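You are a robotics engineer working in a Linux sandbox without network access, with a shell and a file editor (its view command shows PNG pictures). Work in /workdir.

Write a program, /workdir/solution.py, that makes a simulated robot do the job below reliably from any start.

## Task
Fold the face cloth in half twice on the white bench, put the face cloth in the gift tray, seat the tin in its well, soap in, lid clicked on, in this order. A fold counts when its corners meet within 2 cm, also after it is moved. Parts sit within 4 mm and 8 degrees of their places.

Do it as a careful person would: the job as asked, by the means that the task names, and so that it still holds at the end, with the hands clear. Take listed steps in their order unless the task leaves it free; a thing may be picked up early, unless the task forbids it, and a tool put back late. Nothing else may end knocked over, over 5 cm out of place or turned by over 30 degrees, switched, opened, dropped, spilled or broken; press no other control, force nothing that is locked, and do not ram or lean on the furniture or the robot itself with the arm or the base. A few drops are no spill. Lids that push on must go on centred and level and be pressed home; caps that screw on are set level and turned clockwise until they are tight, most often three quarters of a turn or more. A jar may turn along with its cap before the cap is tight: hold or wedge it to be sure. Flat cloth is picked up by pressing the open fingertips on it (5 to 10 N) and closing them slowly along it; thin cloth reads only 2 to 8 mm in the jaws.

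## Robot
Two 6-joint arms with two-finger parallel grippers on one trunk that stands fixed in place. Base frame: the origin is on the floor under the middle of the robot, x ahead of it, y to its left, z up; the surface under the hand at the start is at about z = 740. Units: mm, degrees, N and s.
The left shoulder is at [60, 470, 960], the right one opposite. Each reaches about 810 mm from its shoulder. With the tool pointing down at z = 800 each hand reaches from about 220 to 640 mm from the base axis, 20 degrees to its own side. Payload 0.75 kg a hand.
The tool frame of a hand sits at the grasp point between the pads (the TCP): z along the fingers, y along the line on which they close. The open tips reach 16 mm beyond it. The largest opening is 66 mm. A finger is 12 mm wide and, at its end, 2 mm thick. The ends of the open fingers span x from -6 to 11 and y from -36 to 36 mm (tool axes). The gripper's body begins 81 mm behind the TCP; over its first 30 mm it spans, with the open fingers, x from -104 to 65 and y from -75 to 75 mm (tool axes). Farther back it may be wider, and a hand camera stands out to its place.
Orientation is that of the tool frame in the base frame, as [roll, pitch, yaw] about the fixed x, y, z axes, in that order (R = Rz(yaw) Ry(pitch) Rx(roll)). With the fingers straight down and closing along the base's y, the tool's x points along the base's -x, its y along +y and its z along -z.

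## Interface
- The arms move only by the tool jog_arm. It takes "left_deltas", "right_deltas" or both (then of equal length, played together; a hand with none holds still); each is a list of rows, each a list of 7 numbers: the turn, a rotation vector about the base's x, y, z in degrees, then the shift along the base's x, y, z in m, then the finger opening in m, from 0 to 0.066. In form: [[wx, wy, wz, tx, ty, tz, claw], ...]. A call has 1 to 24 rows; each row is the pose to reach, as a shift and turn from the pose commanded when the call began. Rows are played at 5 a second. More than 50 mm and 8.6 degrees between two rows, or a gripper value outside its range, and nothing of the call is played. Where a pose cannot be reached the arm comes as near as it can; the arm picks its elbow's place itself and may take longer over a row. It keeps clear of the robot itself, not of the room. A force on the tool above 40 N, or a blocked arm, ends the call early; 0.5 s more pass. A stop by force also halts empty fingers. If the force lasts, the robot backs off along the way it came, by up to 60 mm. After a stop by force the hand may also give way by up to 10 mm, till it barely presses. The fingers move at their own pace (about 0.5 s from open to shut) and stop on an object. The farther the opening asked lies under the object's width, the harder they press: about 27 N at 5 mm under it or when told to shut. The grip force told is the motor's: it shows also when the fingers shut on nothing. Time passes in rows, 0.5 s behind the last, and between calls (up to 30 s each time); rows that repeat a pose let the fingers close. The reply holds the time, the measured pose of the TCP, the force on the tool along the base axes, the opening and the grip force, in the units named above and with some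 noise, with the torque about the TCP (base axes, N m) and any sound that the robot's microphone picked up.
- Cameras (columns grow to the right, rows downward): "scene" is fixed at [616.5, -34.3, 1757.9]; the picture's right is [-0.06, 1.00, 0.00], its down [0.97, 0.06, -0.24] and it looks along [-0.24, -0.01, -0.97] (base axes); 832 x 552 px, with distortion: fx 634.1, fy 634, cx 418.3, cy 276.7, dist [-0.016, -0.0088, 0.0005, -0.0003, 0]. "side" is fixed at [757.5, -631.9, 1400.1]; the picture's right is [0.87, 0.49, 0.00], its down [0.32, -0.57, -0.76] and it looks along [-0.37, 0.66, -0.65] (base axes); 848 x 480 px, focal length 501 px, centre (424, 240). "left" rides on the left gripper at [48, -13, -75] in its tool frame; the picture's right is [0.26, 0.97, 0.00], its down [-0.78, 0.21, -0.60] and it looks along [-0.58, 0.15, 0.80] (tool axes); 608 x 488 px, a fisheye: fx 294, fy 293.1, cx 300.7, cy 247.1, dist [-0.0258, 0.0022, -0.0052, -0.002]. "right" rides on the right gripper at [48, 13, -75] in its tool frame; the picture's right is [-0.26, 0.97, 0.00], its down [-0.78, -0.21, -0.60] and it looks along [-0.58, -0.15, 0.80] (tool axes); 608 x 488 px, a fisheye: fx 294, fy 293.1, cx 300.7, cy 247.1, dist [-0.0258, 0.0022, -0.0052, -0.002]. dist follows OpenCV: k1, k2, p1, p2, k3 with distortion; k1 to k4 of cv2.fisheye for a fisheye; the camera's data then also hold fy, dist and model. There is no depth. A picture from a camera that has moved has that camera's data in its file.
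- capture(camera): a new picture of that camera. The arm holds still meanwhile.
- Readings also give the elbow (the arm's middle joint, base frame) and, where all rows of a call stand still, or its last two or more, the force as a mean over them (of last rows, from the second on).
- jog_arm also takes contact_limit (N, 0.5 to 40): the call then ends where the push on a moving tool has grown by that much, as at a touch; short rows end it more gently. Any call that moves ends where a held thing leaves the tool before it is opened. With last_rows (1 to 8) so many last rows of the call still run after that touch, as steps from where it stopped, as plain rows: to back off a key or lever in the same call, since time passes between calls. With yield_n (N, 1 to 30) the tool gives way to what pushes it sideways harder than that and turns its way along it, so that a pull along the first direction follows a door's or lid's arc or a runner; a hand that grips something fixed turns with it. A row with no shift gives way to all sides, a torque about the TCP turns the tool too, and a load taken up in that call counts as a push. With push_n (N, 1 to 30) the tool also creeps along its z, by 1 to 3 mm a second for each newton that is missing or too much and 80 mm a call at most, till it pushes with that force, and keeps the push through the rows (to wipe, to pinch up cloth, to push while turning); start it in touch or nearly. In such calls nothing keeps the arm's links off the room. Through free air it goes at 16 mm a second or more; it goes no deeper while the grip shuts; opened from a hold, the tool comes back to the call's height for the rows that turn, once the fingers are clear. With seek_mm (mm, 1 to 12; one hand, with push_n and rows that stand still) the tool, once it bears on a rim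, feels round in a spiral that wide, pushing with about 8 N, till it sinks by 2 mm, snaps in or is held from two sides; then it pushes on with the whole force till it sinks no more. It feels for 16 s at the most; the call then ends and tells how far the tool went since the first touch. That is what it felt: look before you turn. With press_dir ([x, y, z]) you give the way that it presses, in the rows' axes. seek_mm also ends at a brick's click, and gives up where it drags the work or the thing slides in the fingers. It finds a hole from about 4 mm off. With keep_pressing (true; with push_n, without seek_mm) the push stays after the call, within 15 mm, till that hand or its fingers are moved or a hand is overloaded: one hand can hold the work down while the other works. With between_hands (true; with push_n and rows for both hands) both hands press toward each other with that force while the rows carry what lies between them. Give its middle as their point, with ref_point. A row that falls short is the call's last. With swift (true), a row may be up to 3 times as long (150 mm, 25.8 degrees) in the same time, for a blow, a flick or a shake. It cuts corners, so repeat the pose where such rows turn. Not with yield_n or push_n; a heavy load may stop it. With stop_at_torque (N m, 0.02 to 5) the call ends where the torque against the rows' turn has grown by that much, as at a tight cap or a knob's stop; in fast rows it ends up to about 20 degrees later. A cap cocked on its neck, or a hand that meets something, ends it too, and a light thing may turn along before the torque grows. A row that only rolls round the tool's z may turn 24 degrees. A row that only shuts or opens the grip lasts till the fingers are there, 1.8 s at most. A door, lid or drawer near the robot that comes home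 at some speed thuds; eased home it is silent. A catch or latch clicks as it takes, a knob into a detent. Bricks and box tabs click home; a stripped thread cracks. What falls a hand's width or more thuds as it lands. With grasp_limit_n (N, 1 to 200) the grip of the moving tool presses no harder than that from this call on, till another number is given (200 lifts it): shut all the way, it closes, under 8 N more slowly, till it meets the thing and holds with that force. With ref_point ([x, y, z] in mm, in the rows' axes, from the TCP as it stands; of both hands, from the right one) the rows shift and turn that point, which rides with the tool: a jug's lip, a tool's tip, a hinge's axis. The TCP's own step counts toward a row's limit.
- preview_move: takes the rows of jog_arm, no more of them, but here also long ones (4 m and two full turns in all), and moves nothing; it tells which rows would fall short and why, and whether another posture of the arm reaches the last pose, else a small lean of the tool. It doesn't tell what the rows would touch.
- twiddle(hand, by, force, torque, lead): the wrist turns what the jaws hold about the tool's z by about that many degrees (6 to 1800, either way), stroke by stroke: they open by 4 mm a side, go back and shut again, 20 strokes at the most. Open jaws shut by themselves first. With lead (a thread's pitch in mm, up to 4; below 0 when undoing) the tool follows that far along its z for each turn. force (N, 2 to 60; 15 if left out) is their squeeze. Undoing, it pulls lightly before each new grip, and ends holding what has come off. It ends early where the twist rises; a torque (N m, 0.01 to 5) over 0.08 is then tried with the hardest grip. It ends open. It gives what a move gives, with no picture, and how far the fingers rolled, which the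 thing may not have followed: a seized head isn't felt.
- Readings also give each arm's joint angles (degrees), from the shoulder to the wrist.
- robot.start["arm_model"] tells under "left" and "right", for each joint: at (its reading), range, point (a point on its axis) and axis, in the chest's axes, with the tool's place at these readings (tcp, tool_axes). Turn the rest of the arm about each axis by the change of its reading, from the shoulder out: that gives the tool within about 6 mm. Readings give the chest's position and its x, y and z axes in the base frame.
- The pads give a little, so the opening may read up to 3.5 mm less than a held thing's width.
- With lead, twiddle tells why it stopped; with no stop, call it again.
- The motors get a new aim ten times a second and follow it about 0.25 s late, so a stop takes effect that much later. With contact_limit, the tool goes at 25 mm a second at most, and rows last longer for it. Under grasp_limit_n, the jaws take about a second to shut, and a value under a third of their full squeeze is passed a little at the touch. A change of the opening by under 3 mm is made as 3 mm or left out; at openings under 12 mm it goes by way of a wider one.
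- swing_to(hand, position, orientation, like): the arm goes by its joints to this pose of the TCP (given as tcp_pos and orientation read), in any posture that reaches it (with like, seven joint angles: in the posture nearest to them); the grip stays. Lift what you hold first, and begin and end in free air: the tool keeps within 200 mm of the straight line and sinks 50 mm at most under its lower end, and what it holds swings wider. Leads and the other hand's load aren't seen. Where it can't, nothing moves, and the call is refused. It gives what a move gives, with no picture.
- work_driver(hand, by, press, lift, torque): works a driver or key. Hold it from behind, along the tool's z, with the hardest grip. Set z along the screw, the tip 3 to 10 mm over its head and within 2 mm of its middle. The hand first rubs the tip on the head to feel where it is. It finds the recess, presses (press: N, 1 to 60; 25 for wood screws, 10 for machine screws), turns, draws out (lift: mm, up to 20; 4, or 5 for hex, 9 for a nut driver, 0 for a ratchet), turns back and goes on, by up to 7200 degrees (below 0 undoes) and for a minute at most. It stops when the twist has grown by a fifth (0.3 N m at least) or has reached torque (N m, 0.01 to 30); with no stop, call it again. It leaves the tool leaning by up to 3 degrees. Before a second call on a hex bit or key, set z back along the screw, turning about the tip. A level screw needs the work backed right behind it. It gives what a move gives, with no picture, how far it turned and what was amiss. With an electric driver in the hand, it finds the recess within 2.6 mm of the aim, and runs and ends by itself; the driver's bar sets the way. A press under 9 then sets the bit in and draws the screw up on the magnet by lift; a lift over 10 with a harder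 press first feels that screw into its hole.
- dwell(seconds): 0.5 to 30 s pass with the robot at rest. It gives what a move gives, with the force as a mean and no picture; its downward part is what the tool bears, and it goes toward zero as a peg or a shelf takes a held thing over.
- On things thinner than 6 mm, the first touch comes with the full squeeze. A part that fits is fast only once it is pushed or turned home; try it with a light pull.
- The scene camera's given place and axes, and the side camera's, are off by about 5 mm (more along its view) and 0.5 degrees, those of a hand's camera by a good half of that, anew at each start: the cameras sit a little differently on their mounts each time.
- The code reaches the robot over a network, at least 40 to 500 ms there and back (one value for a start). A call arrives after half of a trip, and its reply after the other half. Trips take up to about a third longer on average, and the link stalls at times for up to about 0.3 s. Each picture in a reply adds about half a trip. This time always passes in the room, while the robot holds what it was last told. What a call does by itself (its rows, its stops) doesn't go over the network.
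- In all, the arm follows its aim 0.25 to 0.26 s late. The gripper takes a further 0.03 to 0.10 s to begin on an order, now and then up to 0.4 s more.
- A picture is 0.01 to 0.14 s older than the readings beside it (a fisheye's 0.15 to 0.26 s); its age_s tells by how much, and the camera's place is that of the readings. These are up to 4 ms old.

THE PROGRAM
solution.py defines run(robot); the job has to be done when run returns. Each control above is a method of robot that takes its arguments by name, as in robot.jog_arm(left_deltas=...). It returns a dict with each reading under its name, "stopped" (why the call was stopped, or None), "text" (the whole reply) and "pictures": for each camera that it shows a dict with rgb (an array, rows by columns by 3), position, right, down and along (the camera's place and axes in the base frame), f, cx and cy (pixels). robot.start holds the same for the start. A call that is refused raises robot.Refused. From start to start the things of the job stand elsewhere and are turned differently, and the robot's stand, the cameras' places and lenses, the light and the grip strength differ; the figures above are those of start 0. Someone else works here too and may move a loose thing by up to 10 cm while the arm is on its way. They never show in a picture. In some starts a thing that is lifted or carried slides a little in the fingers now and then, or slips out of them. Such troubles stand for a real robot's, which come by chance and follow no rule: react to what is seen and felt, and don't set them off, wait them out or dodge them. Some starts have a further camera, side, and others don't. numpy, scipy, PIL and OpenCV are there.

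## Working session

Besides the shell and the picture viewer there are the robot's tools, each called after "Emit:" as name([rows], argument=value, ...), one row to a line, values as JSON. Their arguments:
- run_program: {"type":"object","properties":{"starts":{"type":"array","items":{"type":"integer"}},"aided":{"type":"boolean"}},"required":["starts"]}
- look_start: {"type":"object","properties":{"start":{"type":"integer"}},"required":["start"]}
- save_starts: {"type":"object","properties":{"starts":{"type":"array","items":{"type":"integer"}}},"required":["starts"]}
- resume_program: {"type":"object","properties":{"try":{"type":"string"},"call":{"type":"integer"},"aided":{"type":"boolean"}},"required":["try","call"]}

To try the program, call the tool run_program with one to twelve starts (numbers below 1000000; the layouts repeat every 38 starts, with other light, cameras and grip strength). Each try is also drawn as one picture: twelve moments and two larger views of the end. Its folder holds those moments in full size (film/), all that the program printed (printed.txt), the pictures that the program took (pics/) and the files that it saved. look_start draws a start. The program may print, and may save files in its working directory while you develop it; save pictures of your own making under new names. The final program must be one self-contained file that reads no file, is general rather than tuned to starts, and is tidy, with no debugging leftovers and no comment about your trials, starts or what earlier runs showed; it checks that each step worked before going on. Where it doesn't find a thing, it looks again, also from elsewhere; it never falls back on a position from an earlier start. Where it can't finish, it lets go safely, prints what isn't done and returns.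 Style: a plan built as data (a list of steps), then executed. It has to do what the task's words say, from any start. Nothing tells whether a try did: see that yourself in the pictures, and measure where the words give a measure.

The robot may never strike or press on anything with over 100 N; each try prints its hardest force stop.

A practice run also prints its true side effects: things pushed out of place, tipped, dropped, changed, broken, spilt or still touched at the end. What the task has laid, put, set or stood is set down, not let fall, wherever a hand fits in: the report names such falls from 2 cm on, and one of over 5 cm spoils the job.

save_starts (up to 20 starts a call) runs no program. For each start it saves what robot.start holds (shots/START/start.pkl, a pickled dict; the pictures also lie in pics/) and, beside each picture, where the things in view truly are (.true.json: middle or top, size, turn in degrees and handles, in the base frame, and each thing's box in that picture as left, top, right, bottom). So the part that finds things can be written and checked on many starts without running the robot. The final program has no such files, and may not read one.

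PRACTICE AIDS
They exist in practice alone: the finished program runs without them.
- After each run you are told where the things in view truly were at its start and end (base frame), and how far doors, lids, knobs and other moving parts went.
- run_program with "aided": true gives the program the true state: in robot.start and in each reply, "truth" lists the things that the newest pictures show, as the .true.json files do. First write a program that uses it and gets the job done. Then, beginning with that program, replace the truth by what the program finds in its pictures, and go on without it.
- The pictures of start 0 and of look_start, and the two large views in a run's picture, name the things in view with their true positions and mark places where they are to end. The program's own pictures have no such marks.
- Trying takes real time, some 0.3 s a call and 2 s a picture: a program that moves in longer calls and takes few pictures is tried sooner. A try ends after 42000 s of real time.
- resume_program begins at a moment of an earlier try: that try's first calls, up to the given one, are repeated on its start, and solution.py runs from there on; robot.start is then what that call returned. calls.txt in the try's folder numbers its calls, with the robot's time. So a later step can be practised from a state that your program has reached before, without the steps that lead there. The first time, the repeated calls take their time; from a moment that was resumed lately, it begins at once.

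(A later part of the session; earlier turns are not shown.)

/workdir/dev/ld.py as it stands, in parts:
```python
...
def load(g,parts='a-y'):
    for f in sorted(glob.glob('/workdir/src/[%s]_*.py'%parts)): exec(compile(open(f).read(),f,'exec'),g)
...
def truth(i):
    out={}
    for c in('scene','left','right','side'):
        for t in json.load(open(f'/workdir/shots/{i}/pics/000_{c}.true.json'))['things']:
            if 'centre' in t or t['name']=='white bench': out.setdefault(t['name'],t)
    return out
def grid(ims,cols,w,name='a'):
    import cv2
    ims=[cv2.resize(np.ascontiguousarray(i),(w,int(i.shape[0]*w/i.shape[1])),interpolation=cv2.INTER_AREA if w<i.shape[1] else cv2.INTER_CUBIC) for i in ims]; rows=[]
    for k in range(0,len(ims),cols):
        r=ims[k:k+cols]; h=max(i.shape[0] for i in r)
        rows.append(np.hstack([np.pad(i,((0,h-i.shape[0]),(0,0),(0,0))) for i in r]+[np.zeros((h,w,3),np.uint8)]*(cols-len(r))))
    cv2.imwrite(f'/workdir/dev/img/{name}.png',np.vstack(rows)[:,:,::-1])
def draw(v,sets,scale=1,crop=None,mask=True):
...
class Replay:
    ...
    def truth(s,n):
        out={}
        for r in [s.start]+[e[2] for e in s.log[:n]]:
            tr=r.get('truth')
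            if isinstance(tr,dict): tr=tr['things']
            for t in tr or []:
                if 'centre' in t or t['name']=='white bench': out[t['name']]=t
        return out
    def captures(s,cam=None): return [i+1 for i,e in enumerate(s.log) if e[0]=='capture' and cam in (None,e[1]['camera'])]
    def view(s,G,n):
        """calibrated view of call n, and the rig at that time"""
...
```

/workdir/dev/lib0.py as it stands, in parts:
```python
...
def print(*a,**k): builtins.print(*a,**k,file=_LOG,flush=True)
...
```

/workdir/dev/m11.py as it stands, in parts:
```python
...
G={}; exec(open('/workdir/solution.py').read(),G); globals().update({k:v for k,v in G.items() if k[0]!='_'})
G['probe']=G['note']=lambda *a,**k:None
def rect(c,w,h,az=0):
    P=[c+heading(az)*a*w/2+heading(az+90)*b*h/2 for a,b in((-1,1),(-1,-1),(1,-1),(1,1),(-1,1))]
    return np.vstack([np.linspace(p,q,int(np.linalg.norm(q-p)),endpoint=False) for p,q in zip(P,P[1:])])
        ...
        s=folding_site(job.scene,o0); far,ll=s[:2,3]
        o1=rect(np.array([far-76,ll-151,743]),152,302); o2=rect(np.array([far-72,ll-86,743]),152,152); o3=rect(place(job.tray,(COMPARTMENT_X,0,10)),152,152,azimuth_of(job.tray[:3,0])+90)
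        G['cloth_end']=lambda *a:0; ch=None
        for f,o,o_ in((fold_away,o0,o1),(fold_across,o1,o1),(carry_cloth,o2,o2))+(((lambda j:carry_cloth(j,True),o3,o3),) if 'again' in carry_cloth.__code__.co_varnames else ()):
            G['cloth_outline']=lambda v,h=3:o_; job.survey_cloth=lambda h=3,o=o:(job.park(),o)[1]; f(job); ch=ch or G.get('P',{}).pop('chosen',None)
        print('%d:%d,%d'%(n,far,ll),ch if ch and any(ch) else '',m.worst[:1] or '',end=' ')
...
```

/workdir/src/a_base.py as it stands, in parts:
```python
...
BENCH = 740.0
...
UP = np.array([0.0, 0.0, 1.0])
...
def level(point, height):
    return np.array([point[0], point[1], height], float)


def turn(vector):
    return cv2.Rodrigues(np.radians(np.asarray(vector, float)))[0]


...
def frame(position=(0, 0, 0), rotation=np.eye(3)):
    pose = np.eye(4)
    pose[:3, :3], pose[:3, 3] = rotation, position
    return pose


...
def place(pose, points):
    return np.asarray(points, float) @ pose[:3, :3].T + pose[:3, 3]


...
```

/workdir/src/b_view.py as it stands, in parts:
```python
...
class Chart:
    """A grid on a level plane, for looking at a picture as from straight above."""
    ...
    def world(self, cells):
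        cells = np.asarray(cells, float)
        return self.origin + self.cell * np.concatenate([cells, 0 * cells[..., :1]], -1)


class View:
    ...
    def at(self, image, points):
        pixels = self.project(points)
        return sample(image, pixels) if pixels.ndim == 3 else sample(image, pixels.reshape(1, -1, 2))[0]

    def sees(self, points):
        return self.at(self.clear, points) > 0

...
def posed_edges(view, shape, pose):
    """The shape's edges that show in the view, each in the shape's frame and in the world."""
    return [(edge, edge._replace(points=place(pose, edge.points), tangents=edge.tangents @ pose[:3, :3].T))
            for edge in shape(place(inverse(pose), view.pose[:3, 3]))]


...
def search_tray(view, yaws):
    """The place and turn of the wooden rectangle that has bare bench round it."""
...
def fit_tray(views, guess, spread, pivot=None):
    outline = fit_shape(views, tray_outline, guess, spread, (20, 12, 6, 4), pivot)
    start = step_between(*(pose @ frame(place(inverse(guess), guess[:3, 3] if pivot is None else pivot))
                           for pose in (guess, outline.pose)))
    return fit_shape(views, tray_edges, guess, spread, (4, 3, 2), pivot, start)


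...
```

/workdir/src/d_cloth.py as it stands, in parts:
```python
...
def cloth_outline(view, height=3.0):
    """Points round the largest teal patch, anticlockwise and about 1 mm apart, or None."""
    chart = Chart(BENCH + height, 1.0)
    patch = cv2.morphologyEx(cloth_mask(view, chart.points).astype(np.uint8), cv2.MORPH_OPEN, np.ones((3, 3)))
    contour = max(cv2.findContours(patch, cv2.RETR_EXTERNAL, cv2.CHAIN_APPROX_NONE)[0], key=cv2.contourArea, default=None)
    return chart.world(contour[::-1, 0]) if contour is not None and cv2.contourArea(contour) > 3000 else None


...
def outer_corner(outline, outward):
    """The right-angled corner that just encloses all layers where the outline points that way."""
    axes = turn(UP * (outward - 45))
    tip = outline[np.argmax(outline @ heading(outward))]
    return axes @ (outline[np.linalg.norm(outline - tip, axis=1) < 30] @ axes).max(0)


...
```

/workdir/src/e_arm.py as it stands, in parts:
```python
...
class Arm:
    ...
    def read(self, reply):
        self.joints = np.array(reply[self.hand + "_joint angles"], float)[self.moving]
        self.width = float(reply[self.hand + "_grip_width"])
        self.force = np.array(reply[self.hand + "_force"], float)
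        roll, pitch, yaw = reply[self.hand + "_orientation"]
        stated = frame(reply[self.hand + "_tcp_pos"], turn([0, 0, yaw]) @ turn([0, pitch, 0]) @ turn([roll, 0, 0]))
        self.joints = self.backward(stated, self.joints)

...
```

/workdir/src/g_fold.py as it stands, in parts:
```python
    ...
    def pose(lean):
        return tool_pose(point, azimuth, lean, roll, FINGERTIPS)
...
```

```bash
cd /workdir/dev; cat > t58.py <<'E'
from ld import *
load(globals())
I=lambda a:' '.join('%3d'%round(x) for x in np.ravel(a))
hand=sys.argv[2]
for st in sys.argv[3:]:
    R=Replay('%s_start%s'%(sys.argv[1],st)); pr=R.d['extra']['probe']
    i=[k for k,p in enumerate(pr) if p[0]=='touch3'][0]; a0=pr[i][5]; a1=[p for p in pr[i:] if p[0]=='down3'][0][5]
    ref=None
    for p in pr[i:i+5]:
        az=a0 if p[0] in('touch3','pinch3') else a1
        if p[0]!='carried': ref=p[3][hand]
        c=(p[2]-ref)@turn(UP*az)
        print(st,'%-8s'%p[0],' | '.join(I(c[k]) for k in(3,0,1,2)),'| tipz %.0f w %.1f'%(ref[2]-740,p[4][hand]))
E
cd /workdir; python3 dev/t58.py 026 left 0 5 9 31 7 21;  python3 dev/t58.py 025 right 0 5 31 12 17
```

```text
0 touch3    24   3  -3 |  28   3   4 |  25   8   9 |  22 -13   6 | tipz 6 w 66.0
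0 pinch3    19   9   0 |  26   0  20 |  24   6  21 |  20  -6  14 | tipz 4 w 10.9
0 over3     16   7  -7 |  29   0  13 |  25  10  11 |  23  -4  11 | tipz 256 w 9.9
0 down3     17   8  -2 |  25  -2  18 |  22   9  17 |  19  -6  15 | tipz 16 w 9.9
0 carried   21   5  -8 |  30  -1  10 |  27   9  16 |  24 -11  14 | tipz 16 w 65.8
5 touch3    22  -6  -2 |  26   2   3 |  26   4   8 |  18  -5  18 | tipz 5 w 66.0
5 pinch3    22  -6   6 |  28  -2  13 |  24   2  17 |  18  -6  34 | tipz 5 w 10.0
5 over3     23  -6  -7 |  30   3   2 |  28   7   9 |  25   4  31 | tipz 254 w 9.0
5 down3     24  -3   0 |  27   2  12 |  22   5  18 |  14  -3  37 | tipz 17 w 9.0
5 carried   24  -3  -7 |  31  -3   3 |  29   3   9 |  22  -9  22 | tipz 17 w 66.0
9 touch3    27   1  -3 |  29   9   4 |  26  15  10 |  23   0  19 | tipz 6 w 65.9
9 pinch3    26  -7   6 |  28  -3  11 |  25   4  14 |  11  -2  46 | tipz 6 w 8.8
9 over3     22  -7  13 |  27  -1  17 |  21   5  15 |  -3   4  53 | tipz 259 w 7.7
9 down3     22  -8  11 |  26  -2  15 |  21   4  14 |  -1   1  52 | tipz 18 w 7.7
9 carried   26  -1  -6 |  27 -10   5 |  28  -5  12 |  21 -16  29 | tipz 18 w 65.9
31 touch3    16 -10  -2 |  21  -4   4 |  19  10   7 |  12   0  22 | tipz 5 w 65.9
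31 pinch3    16   0  -2 |  22   0  15 |  16   4  12 |   3   0  43 | tipz 5 w 7.6
31 over3     15   0  -4 |  20  -1  11 |  10   3  12 | -26   7  49 | tipz 256 w 6.8
31 down3     15   0  -3 |  21  -1  11 |  11   2  13 |  -8   3  47 | tipz 17 w 6.8
31 carried    9  -1 -14 |  22  -4  -8 |  13   3  -2 |  10  -6  25 | tipz 17 w 65.9
7 touch3    18 -10  -3 |  22  -9   3 |  27   3   6 |  21 -22   5 | tipz 6 w 65.8
7 pinch3    14   0   2 |  20  -3  10 |  24   3  18 |  18  -8  14 | tipz 0 w 9.0
7 over3     12  -1  -6 |  20   2   3 |  23  10   9 |  23  -3  10 | tipz 257 w 7.5
7 down3     12   1  -3 |  18   3   6 |  21  11  13 |  20  -2  13 | tipz 16 w 7.5
7 carried   10   5  -8 |  20  -8   1 |  25   2  12 |  22 -17   9 | tipz 16 w 65.9
21 touch3    24   0  -3 |  31   4   2 |  30   5   8 |  22   0  15 | tipz 6 w 65.9
21 pinch3    26  -4   0 |  29  -1  21 |  27   6  20 |  19   0  37 | tipz 6 w 8.7
21 over3      7 -38 -217 |  32   8  11 |  27   8  15 |  20   8  35 | tipz 256 w 7.4
21 down3    -74 -53 -10 |  30   7  14 |  24   7  18 |  17   3  37 | tipz 17 w 7.3
21 carried  -74 -53  -9 |  33   2   3 |  33  10  12 |  25   6  25 | tipz 17 w 65.9
0 touch3    21   1   2 |  24   1   8 |  26   4  14 |  18  -9  21 | tipz 1 w 65.8
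0 pinch3    18  -1   3 |  21  -6  11 |  22  -3  16 |  15  -7  24 | tipz 0 w 45.5
0 over3     18  -5   6 |  16  -4  24 |  17   3  26 |   2   1  41 | tipz 204 w 7.8
0 down3     18  -4   5 |  16  -6  24 |  17   1  26 |   4  -4  42 | tipz 1 w 7.8
0 carried   17   3   2 |  20  -6  19 |  21   5  21 |  12  -1  29 | tipz 1 w 66.0
5 touch3    18  -1   0 |  23   4   4 |  26   7  10 |  20  -5  18 | tipz 3 w 65.8
5 pinch3    17  -5   5 |  23  -3  13 |  24   4  15 |  18  -6  40 | tipz 1 w 9.0
5 over3     18  -1   0 |  25  -4  11 |  26   4  13 |  21  -8  39 | tipz 186 w 8.5
5 down3     17  -2   0 |  25  -4  12 |  24   4  14 |  19  -8  40 | tipz 16 w 8.5
5 carried   15   6 -13 |  26   5   1 |  27  11   4 |  25   1  17 | tipz 16 w 65.5
31 touch3    21  -6   5 |  24  -1  10 |  27   6  14 |  22  -5  23 | tipz -2 w 65.9
31 pinch3    17   2   5 |  23   0  11 |  20   7  13 |  17  -1  29 | tipz -2 w 8.6
31 over3     19   2   4 |  25   0  11 |  21   7  13 |  19  -2  29 | tipz 194 w 8.3
31 down3     20   2   5 |  25   0  12 |  21   7  14 |  19  -1  30 | tipz 12 w 8.3
31 carried   14  -2  -9 |  22   2  -5 |  24   8  -2 |  23   1  11 | tipz 12 w 65.9
12 touch3    24  -1  -2 |  27   1   4 |  26  11   8 |  22  -3  17 | tipz 5 w 65.7
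12 pinch3    26  -6   2 |  26   2  17 |  20   5  20 |  20  -3  29 | tipz 4 w 8.7
12 over3     25  -7   1 |  26   0  16 |  20   3  19 |  19  -5  30 | tipz 185 w 8.7
12 down3     26  -7   1 |  26   0  16 |  21   4  20 |  20  -4  29 | tipz 5 w 8.7
12 carried   23   0  -2 |  30  -2  13 |  27   4  21 |  26 -10  29 | tipz 5 w 66.1
17 touch3    21  -2   1 |  27   2   7 |  25   2  13 |  21  -8  22 | tipz 2 w 65.4
17 pinch3    19  -2   1 |  20  -5  21 |  20   4  18 |  17  -5  28 | tipz 2 w 8.1
17 over3     19  -1   1 |  21  -4  20 |  20   3  17 |  17  -4  28 | tipz 191 w 7.8
17 down3     19  -1   0 |  21  -5  20 |  21   4  16 |  18  -3  27 | tipz 10 w 7.8
17 carried   14  17  -7 |  25  12   1 |  22  14   7 |  21   4  15 | tipz 10 w 66.0
```

```bash
cd /workdir; grep -n -E "hover3|straddle|touch3" runs/026_start14/out.txt | cut -c1-420; cat dev/t56.py
```

```text
87:straddle 0 0 0
93:## hover3 [[506.0, 84.0, 748.0], [508.0, 83.0, 754.0], [514.0, 73.0, 761.0], [507.0, 76.0, 743.0]] {'left': array([488.3,  60.7, 773.9]), 'right': array([ 337.4, -472.8,  978.6])} (array([515.9,  77.3, 740. ]), array([510.3,  80.2, 740. ]))
94:straddle 0 0 -1.5
99:## hover3 [[506.0, 84.0, 748.0], [508.0, 83.0, 754.0], [514.0, 73.0, 761.0], [507.0, 76.0, 743.0]] {'left': array([494.6,  58.4, 776.1]), 'right': array([ 337.6, -473.1,  979. ])} (array([514.7,  67.1, 740. ]), array([515.9,  77.3, 740. ]))
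100:straddle 5 0 -3
103:## hover3 [[506.0, 84.0, 748.0], [508.0, 83.0, 754.0], [514.0, 73.0, 761.0], [507.0, 76.0, 743.0]] {'left': array([491.6,  50.5, 773.9]), 'right': array([ 337.8, -473. ,  979. ])} (array([516.1,  67.5, 740. ]), array([514.7,  67.1, 740. ]))
104:straddle 5 0 -3
107:## touch3 [[510.0, 79.0, 749.0], [511.0, 79.0, 755.0], [516.0, 70.0, 761.0], [510.0, 71.0, 743.0]] {'left': array([495.5,  46. , 754.6]), 'right': array([ 337.8, -473.1,  979.2])} 40.10818003421127
267:straddle 0 0 0
272:## hover3 [[543.0, 397.0, 748.0], [534.0, 393.0, 755.0], [538.0, 402.0, 767.0], [683.0, 398.0, 748.0]] {'left': array([549.6, 390. , 778.7]), 'right': array([ 333.8, -480. ,  954.2])} (array([531.4, 400.6, 745. ]), array([533.3, 404.8, 745. ]))
273:straddle 0 0 0
276:## hover3 [[543.0, 397.0, 748.0], [534.0, 393.0, 755.0], [538.0, 402.0, 767.0], [683.0, 398.0, 748.0]] {'left': array([548. , 384.2, 778.8]), 'right': array([ 333.8, -480. ,  954.2])} (array([531.3, 401.6, 745. ]), array([531.4, 400.6, 745. ]))
277:straddle 0 0 0
280:## touch3 [[543.0, 397.0, 748.0], [534.0, 393.0, 755.0], [538.0, 402.0, 767.0], [683.0, 398.0, 748.0]] {'left': array([548.1, 384.1, 746.5]), 'right': array([ 333.8, -480. ,  954.2])} 137.4272239769354
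from ld import *
load(globals()); ims=[]
for n in(14,7,1,31):
    R=Replay('026_start%d'%n); p=[p for p in R.d['extra']['probe'] if p[0]=='hover3'][0]
    v,rig=R.view(globals(),p[1]); o=cloth_outline(v,12)
    ims.append(draw(v,[(o[::3],(255,255,0)),(p[2],(255,0,0)),(p[5][0]+UP*12,(0,0,255))],2,(p[2].mean(0),150)))
for n in(21,5,7):
    R=Replay('026_start%d'%n); P_=[p for p in R.d['extra']['parts'] if p[0]=='held' and p[4][0]=='soap']
    p=[p for p in P_ if p[4][1][1]<.6][:1] or P_[:1]; p=p[0]
    v,rig=R.view(globals(),p[1]); pose=p[4][1][0]
    ims.append(draw(v,[(e.points,(255,0,0)) for _,e in posed_edges(v,soap_edges,pose)],2,(pose[:3,3],150)))
R=Replay('026_start31'); p=[p for p in R.d['extra']['probe'] if p[0]=='over3'][0]; ims.append(R.rgb(p[1]-1,'scene')[:,140:692])
grid(ims,4,380)
```

```bash
cd /workdir/dev; cat > t59.py <<'E'
from ld import *
load(globals())
for run in sorted(glob.glob('/workdir/runs/026_*')):
    R=Replay(run.split('/')[-1]); last=None; tags={p[1]:p[0] for p in R.d['extra']['probe']}
    for n in R.captures():
        t=R.truth(n); now={k:np.array(t[k]['centre']) for k in('gift tray','round soap','soap tin','soap tin lid','tin board') if k in t}
        if last:
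            for k in now:
                if k in last and np.linalg.norm((now[k]-last[k])[:2])>6 and (k in('gift tray','tin board') or now[k][2]<762 and now[k][0]<430):
                    tcp=[(m+1,np.round(R.log[m][2]['left_tcp_pos']).tolist()) for m in range(ln,n) if 'left_tcp_pos' in R.log[m][2]]
                    print(run[-7:],k,last[k],now[k],'calls',ln,n,[v for m,v in tags.items() if ln<=m<=n+1],tcp[-3:])
        last,ln=now,n
E
cd /workdir; python3 dev/t59.py
```

```text
_start1 round soap [316. 155. 758.] [305. 127. 758.] calls 125 129 [] [(126, [316.0, 154.0, 837.0]), (127, [314.0, 151.0, 788.0]), (128, [312.0, 153.0, 790.0])]
start17 gift tray [529. 155. 754.] [537. 165. 754.] calls 215 218 ['down3', 'carried'] [(216, [477.0, 244.0, 761.0]), (217, [478.0, 251.0, 853.0])]
start21 round soap [543. 237. 806.] [363. 348. 758.] calls 116 121 [] [(118, [364.0, 341.0, 775.0]), (119, [334.0, 482.0, 969.0]), (120, [334.0, 482.0, 970.0])]
start21 round soap [543. 238. 805.] [367. 348. 758.] calls 133 138 [] [(135, [368.0, 342.0, 776.0]), (136, [333.0, 482.0, 967.0]), (137, [333.0, 482.0, 968.0])]
start21 round soap [542. 235. 793.] [367. 347. 758.] calls 152 157 [] [(154, [369.0, 342.0, 783.0]), (155, [335.0, 481.0, 970.0]), (156, [335.0, 481.0, 970.0])]
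start21 round soap [548. 238. 806.] [367. 348. 758.] calls 168 173 [] [(170, [368.0, 340.0, 776.0]), (171, [336.0, 480.0, 970.0]), (172, [336.0, 480.0, 970.0])]
start21 round soap [546. 238. 803.] [368. 349. 758.] calls 185 192 [] [(189, [336.0, 482.0, 971.0]), (190, [336.0, 482.0, 972.0]), (191, [337.0, 482.0, 972.0])]
start31 gift tray [516. 243. 754.] [601. 270. 754.] calls 64 68 ['fold2', 'hover3'] [(65, [403.0, 44.0, 808.0]), (66, [400.0, 41.0, 782.0]), (67, [404.0, 38.0, 787.0])]
_start5 round soap [624. 179. 795.] [404. 291. 758.] calls 126 131 [] [(128, [403.0, 290.0, 784.0]), (129, [342.0, 484.0, 972.0]), (130, [342.0, 484.0, 972.0])]
_start7 round soap [550.  80. 806.] [360. 185. 758.] calls 109 114 [] [(111, [357.0, 181.0, 775.0]), (112, [346.0, 482.0, 970.0]), (113, [346.0, 482.0, 971.0])]
```

```bash
cd /workdir/dev; cat > t60.py <<'E'
from ld import *
load(globals()); ims=[]
I=lambda a:' '.join('%3d'%round(x) for x in np.ravel(a))
def outl(view,height,share):
    chart=Chart(BENCH+height,1.0); teal=view.at(view.teal,chart.points); seen=view.sees(chart.points)
    m=(teal>share*np.median(teal[(teal>.2)&seen]))&seen
    patch=cv2.morphologyEx(m.astype(np.uint8),cv2.MORPH_OPEN,np.ones((3,3)))
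    c=max(cv2.findContours(patch,cv2.RETR_EXTERNAL,cv2.CHAIN_APPROX_NONE)[0],key=cv2.contourArea); return chart.world(c[::-1,0])
E_=[]
for run in sorted(glob.glob('/workdir/runs/026_*')):
    R=Replay(run.split('/')[-1]); pr=R.d['extra']['probe']; i=[k for k,p in enumerate(pr) if p[0]=='touch3'][0]; az=pr[i][5]
    for p in pr[:i]:
        if p[0]!='hover3': continue
        v,rig=R.view(globals(),p[1]); ax=turn(UP*(az-45)); env=(p[2]@ax).max(0)
        e=[(outer_corner(o,az)@ax-env)[:2] for o in(cloth_outline(v,12),outl(v,12,.6),outl(v,12,.4),outl(v,12,.25))]
        E_.append(e); print(run[-7:],' | '.join(I(x) for x in e),'  scene',I((p[5][1]@ax-env)[:2]))
        if run[-2:] in('14','t7') and len(ims)<4: ims.append(draw(v,[(outl(v,12,.4)[::2],(255,255,0)),(cloth_outline(v,12)[::2],(0,0,255)),(p[2],(255,0,0))],3,(p[2].mean(0),100)))
print(np.mean(E_,0),np.std(E_,0)); grid(ims,4,380)
E
cd /workdir; python3 dev/t60.py
```

```text
_start0  -1  -2 |  -1  -2 |  -1  -2 |  -1  -1   scene  -3   0
_start1  -5   1 |  -5   2 |  -4   3 |  -4   3   scene  -5   0
start14   2  -6 |   2  -5 |   2  -4 |   3  -4   scene  -4  -3
start14   2 -16 |   2  -4 |   2  -4 |   2  -4   scene   2  -6
start14   3 -16 |   3  -4 |   3  -4 |   4  -4   scene   2 -16
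start17  -4   2 |  -4   3 |  -3   3 |  -3   4   scene  -5  -3
start17  -4   1 |  -4   2 |  -4   3 |  -4   3   scene  -4   2
_start2  -3  -1 |  -3  -1 |  -3   0 |  -2   0   scene  -5   0
start21  -1  -1 |  -1  -1 |   0   0 |   0   1   scene  -3  -1
start31  -1  -2 |  -1  -2 |   0  -1 |   0  -1   scene  -3  -3
start37  -3   3 |  -3   3 |  -3   3 |  -3   3   scene  -5  -1
start37  -3   2 |  -3   3 |  -3   3 |  -2   3   scene  -3   3
_start5  -1   1 |  -1   1 |   0   1 |   0   2   scene  -8   1
_start5  -1   1 |   0   1 |   0   1 |   0   2   scene  -1   1
_start7  -2   2 |  -2   2 |  -2   3 |  -1   3   scene  -4   2
_start8   0  -1 |   0  -1 |   0  -1 |   0  -1   scene  -4   0
_start9   1  -1 |   2  -1 |   2   0 |   2   1   scene  -3  -2
_start9   2  -2 |   2   0 |   2   0 |   3   1   scene   1  -1
[[-1.07 -1.9 ]
 [-0.91 -0.14]
 [-0.66  0.36]
 [-0.42  0.68]] [[2.36 5.29]
 [2.43 2.55]
 [2.36 2.46]
 [2.38 2.52]]
```

```bash
cd /workdir; python3 - <<'E'
import re
s=open('dev/m11.py').read()
s=s.replace("o1=rect(np.array([far-76,ll-151,743]),152,302); o2=rect(np.array([far-72,ll-86,743]),152,152)","ph=G['P']['phi']; o1=rect(place(s,(-76,-151,3)),152,302,ph); o2=rect(place(s,(-66,-88,3)),152,152,ph)")
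s=s.replace("G['probe']=G['note']=lambda *a,**k:None","G['probe']=G['note']=lambda *a,**k:None; G['P'].update(eval('dict(%s)'%os.environ.get('PP','')))")
s=s.replace("""f(job); ch=ch or G.get('P',{}).pop('chosen',None)""","""G['P'].pop('chosen',None); f(job); ch=ch or G['P'].pop('chosen',None)""")
open('dev/m11.py','w').write(s)
E
for ph in 0 12 20; do (echo "phi $ph: $(PP="phi=$ph" python3 dev/m11.py 1 7 8 14 15 17 18 19 29 35 37 2>&1)" > /tmp/m$ph.txt &) ; done; sleep 45; cat /tmp/m0.txt /tmp/m12.txt /tmp/m20.txt | cut -c1-1500
```

```text
phi 0: 1:425,-14 (10, 20, -3)  7:454,10 (10, 20, -3) [(45, 'left', 0, 1, -2, 70, [441.0, -21.0, 760.0])] 8:454,2 (15, 18, -3)  14:492,86 (0, 0, -1.5)  15:440,22 (0, 10, -3)  17:425,-10 (10, 16, -3)  18:506,70 (10, 14, -3)  19:444,26 (0, 8, -3)  29:446,22 (5, 8, -3)  35:496,62 (10, 10, -3)  
 37 [']=lambda v,h=3:o_; job.survey_cloth=lambda ', 'line 1124, in carry_cloth', 'line 1111, in straddle'] Trouble: the cloth's open corner is out of reach
phi 12: 1:425,-10 (0, 26, -3) [(45, 'left', 0, 1, -2, 68, [423.0, -47.0, 769.0])] 7:454,38 (0, 8, -3)  8:454,-6 (10, 32, 0) [(45, 'left', 0, 1, -2, 66, [448.0, -39.0, 773.0])] 14:492,86 (0, 4, -1.5)  15:440,14 (0, 18, -3)  17:425,-6 (0, 22, -3) [(45, 'left', 0, 1, -2, 68, [423.0, -43.0, 760.0])] 18:506,70 (5, 20, -3)  19:444,34 (0, 4, -3)  29:446,42 (0, 4, -1.5)  35:496,70 (0, 20, -3) [(45, 'left', 0, 1, -2, 72, [494.0, 33.0, 760.0])] 37:458,-18 (15, 32, 0) [(45, 'left', 0, 1, -2, 63, [450.0, -48.0, 773.0])] 
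phi 20: 1:425,-10 (0, 28, 0) [(45, 'left', 0, 1, -2, 67, [429.0, -47.0, 769.0])] 7:454,50 (0, 10, 0)  8:454,-10 (5, 32, -1.5) [(45, 'left', 0, 1, -2, 63, [455.0, -45.0, 773.0])] 14:492,86 (0, 6, -1.5)  15:440,10 (0, 20, -1.5) [(45, 'left', 0, 1, -2, 68, [443.0, -28.0, 760.0])] 17:425,-10 (0, 28, 0) [(45, 'left', 0, 1, -2, 67, [429.0, -47.0, 769.0])] 18:506,70 (5, 20, -1.5) [(45, 'left', 0, 1, -2, 69, [507.0, 34.0, 760.0])] 19:444,34 (0, 12, 0)  29:446,50 (0, 6, 0)  35:496,70 (0, 14, -3)  37:458,-18 (10, 30, -1.5) [(45, 'left', 0, 1, -2, 61, [456.0, -52.0, 773.0])] 
```

```bash
cd /workdir/dev; cat > t61.py <<'E'
from ld import *
load(globals()); ims=[]
def unmask(v):
    cov=(v.teal>0.1)|((v.light<0.4)&(v.warm<0.1))
    v.clear[cv2.dilate(cv2.morphologyEx(cov.astype(np.uint8),cv2.MORPH_OPEN,np.ones((4,4))),np.ones((5,5)))>0]=0; return v
for run in sorted(glob.glob('/workdir/runs/026_*')):
    R=Replay(run.split('/')[-1]); pr=R.d['extra']['probe']; out=[]
    p=[p for p in pr if p[0]=='over3'][0]; q=[p for p in pr if p[0]=='down3'][0]
    for n in(p[1]-1,p[1],q[1]):
        v,rig=R.view(globals(),n); unmask(v); t=R.truth(n)['gift tray']; T=frame(level(t['centre'],740),turn(UP*t['yaw']))
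        yaw=t['yaw']; rough=search_tray(v,yaw+np.arange(-32,33,4)); 
        f=fit_tray([v],rough,[15,15,.5,.1,.1,5]) if rough is not None else None
        g=fit_tray([v],T,[8,8,1.5,.5,.5,2])
        out.append(('%s %.2f %.2f'%((f.pose[:2,3]-T[:2,3]).round(),f.support,f.seen) if f else 'none')+' / %s %.2f %.2f'%((g.pose[:2,3]-T[:2,3]).round(),g.support,g.seen))
        if run[-2:] in('31','17','t5'): ims.append(draw(v,[(e.points,(255,255,0)) for _,e in posed_edges(v,tray_edges,g.pose)]))
    print(run[-2:],' | '.join(out))
grid(ims,3,500)
E
cd /workdir; python3 dev/t61.py
```

```text
t0 [-7.  0.] 0.99 0.74 / [-7.  1.] 0.99 0.74 | [-7.  0.] 0.98 0.55 / [-7.  0.] 0.98 0.55 | none / [3. 1.] 0.71 0.21
t1 [  2. -11.] 0.99 0.69 / [  2. -11.] 0.99 0.69 | [  2. -10.] 0.99 0.39 / [  2. -10.] 0.99 0.39 | none / [  2. -10.] 0.92 0.28
14 [-0.  6.] 1.00 0.84 / [-0.  6.] 1.00 0.84 | [-0.  8.] 0.99 0.43 / [-0.  8.] 0.99 0.43 | none / [-1.  8.] 0.97 0.23
17 [  6. -10.] 0.94 0.79 / [ 7. -9.] 0.98 0.79 | [  6. -11.] 1.00 0.37 / [  6. -11.] 1.00 0.37 | none / [ 7. -7.] 0.83 0.29
t2 [-2. -4.] 0.99 0.76 / [-2. -4.] 0.99 0.77 | [-3. -4.] 0.97 0.55 / [-3. -4.] 0.97 0.55 | none / [-3. -2.] 0.77 0.24
21 [ 8. -3.] 0.85 0.70 / [ 8. -3.] 0.85 0.70 | [ 9. -2.] 0.96 0.57 / [ 9. -2.] 0.96 0.57 | none / [8. 1.] 0.98 0.29
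31 [3. 1.] 0.96 0.55 / [3. 1.] 0.97 0.55 | [2. 1.] 0.90 0.49 / [2. 1.] 0.89 0.49 | none / [4. 3.] 0.77 0.14
37 [-2. -6.] 1.00 0.72 / [-2. -6.] 1.00 0.72 | [-2. -7.] 0.99 0.36 / [-2. -7.] 0.99 0.36 | [-0. -4.] 0.76 0.33 / [-0. -4.] 0.84 0.33
t5 [ 2. -6.] 0.98 0.55 / [ 2. -6.] 0.98 0.55 | [ 3. -5.] 0.98 0.39 / [ 3. -5.] 0.98 0.39 | none / [ 1. -3.] 1.00 0.25
t7 [-4. -5.] 1.00 0.86 / [-4. -4.] 1.00 0.86 | [-4. -4.] 0.99 0.41 / [-4. -4.] 0.99 0.41 | none / [-5. -2.] 1.00 0.22
t8 [ 1. -2.] 0.99 0.75 / [ 1. -2.] 0.99 0.75 | [ 2. -2.] 0.97 0.46 / [ 2. -2.] 0.96 0.46 | none / [ 0. -1.] 0.99 0.23
t9 [-5. -0.] 0.86 0.74 / [-5. -0.] 0.89 0.74 | [-6.  1.] 0.97 0.44 / [-5.  1.] 0.97 0.44 | none / [-6.  2.] 0.97 0.26
```

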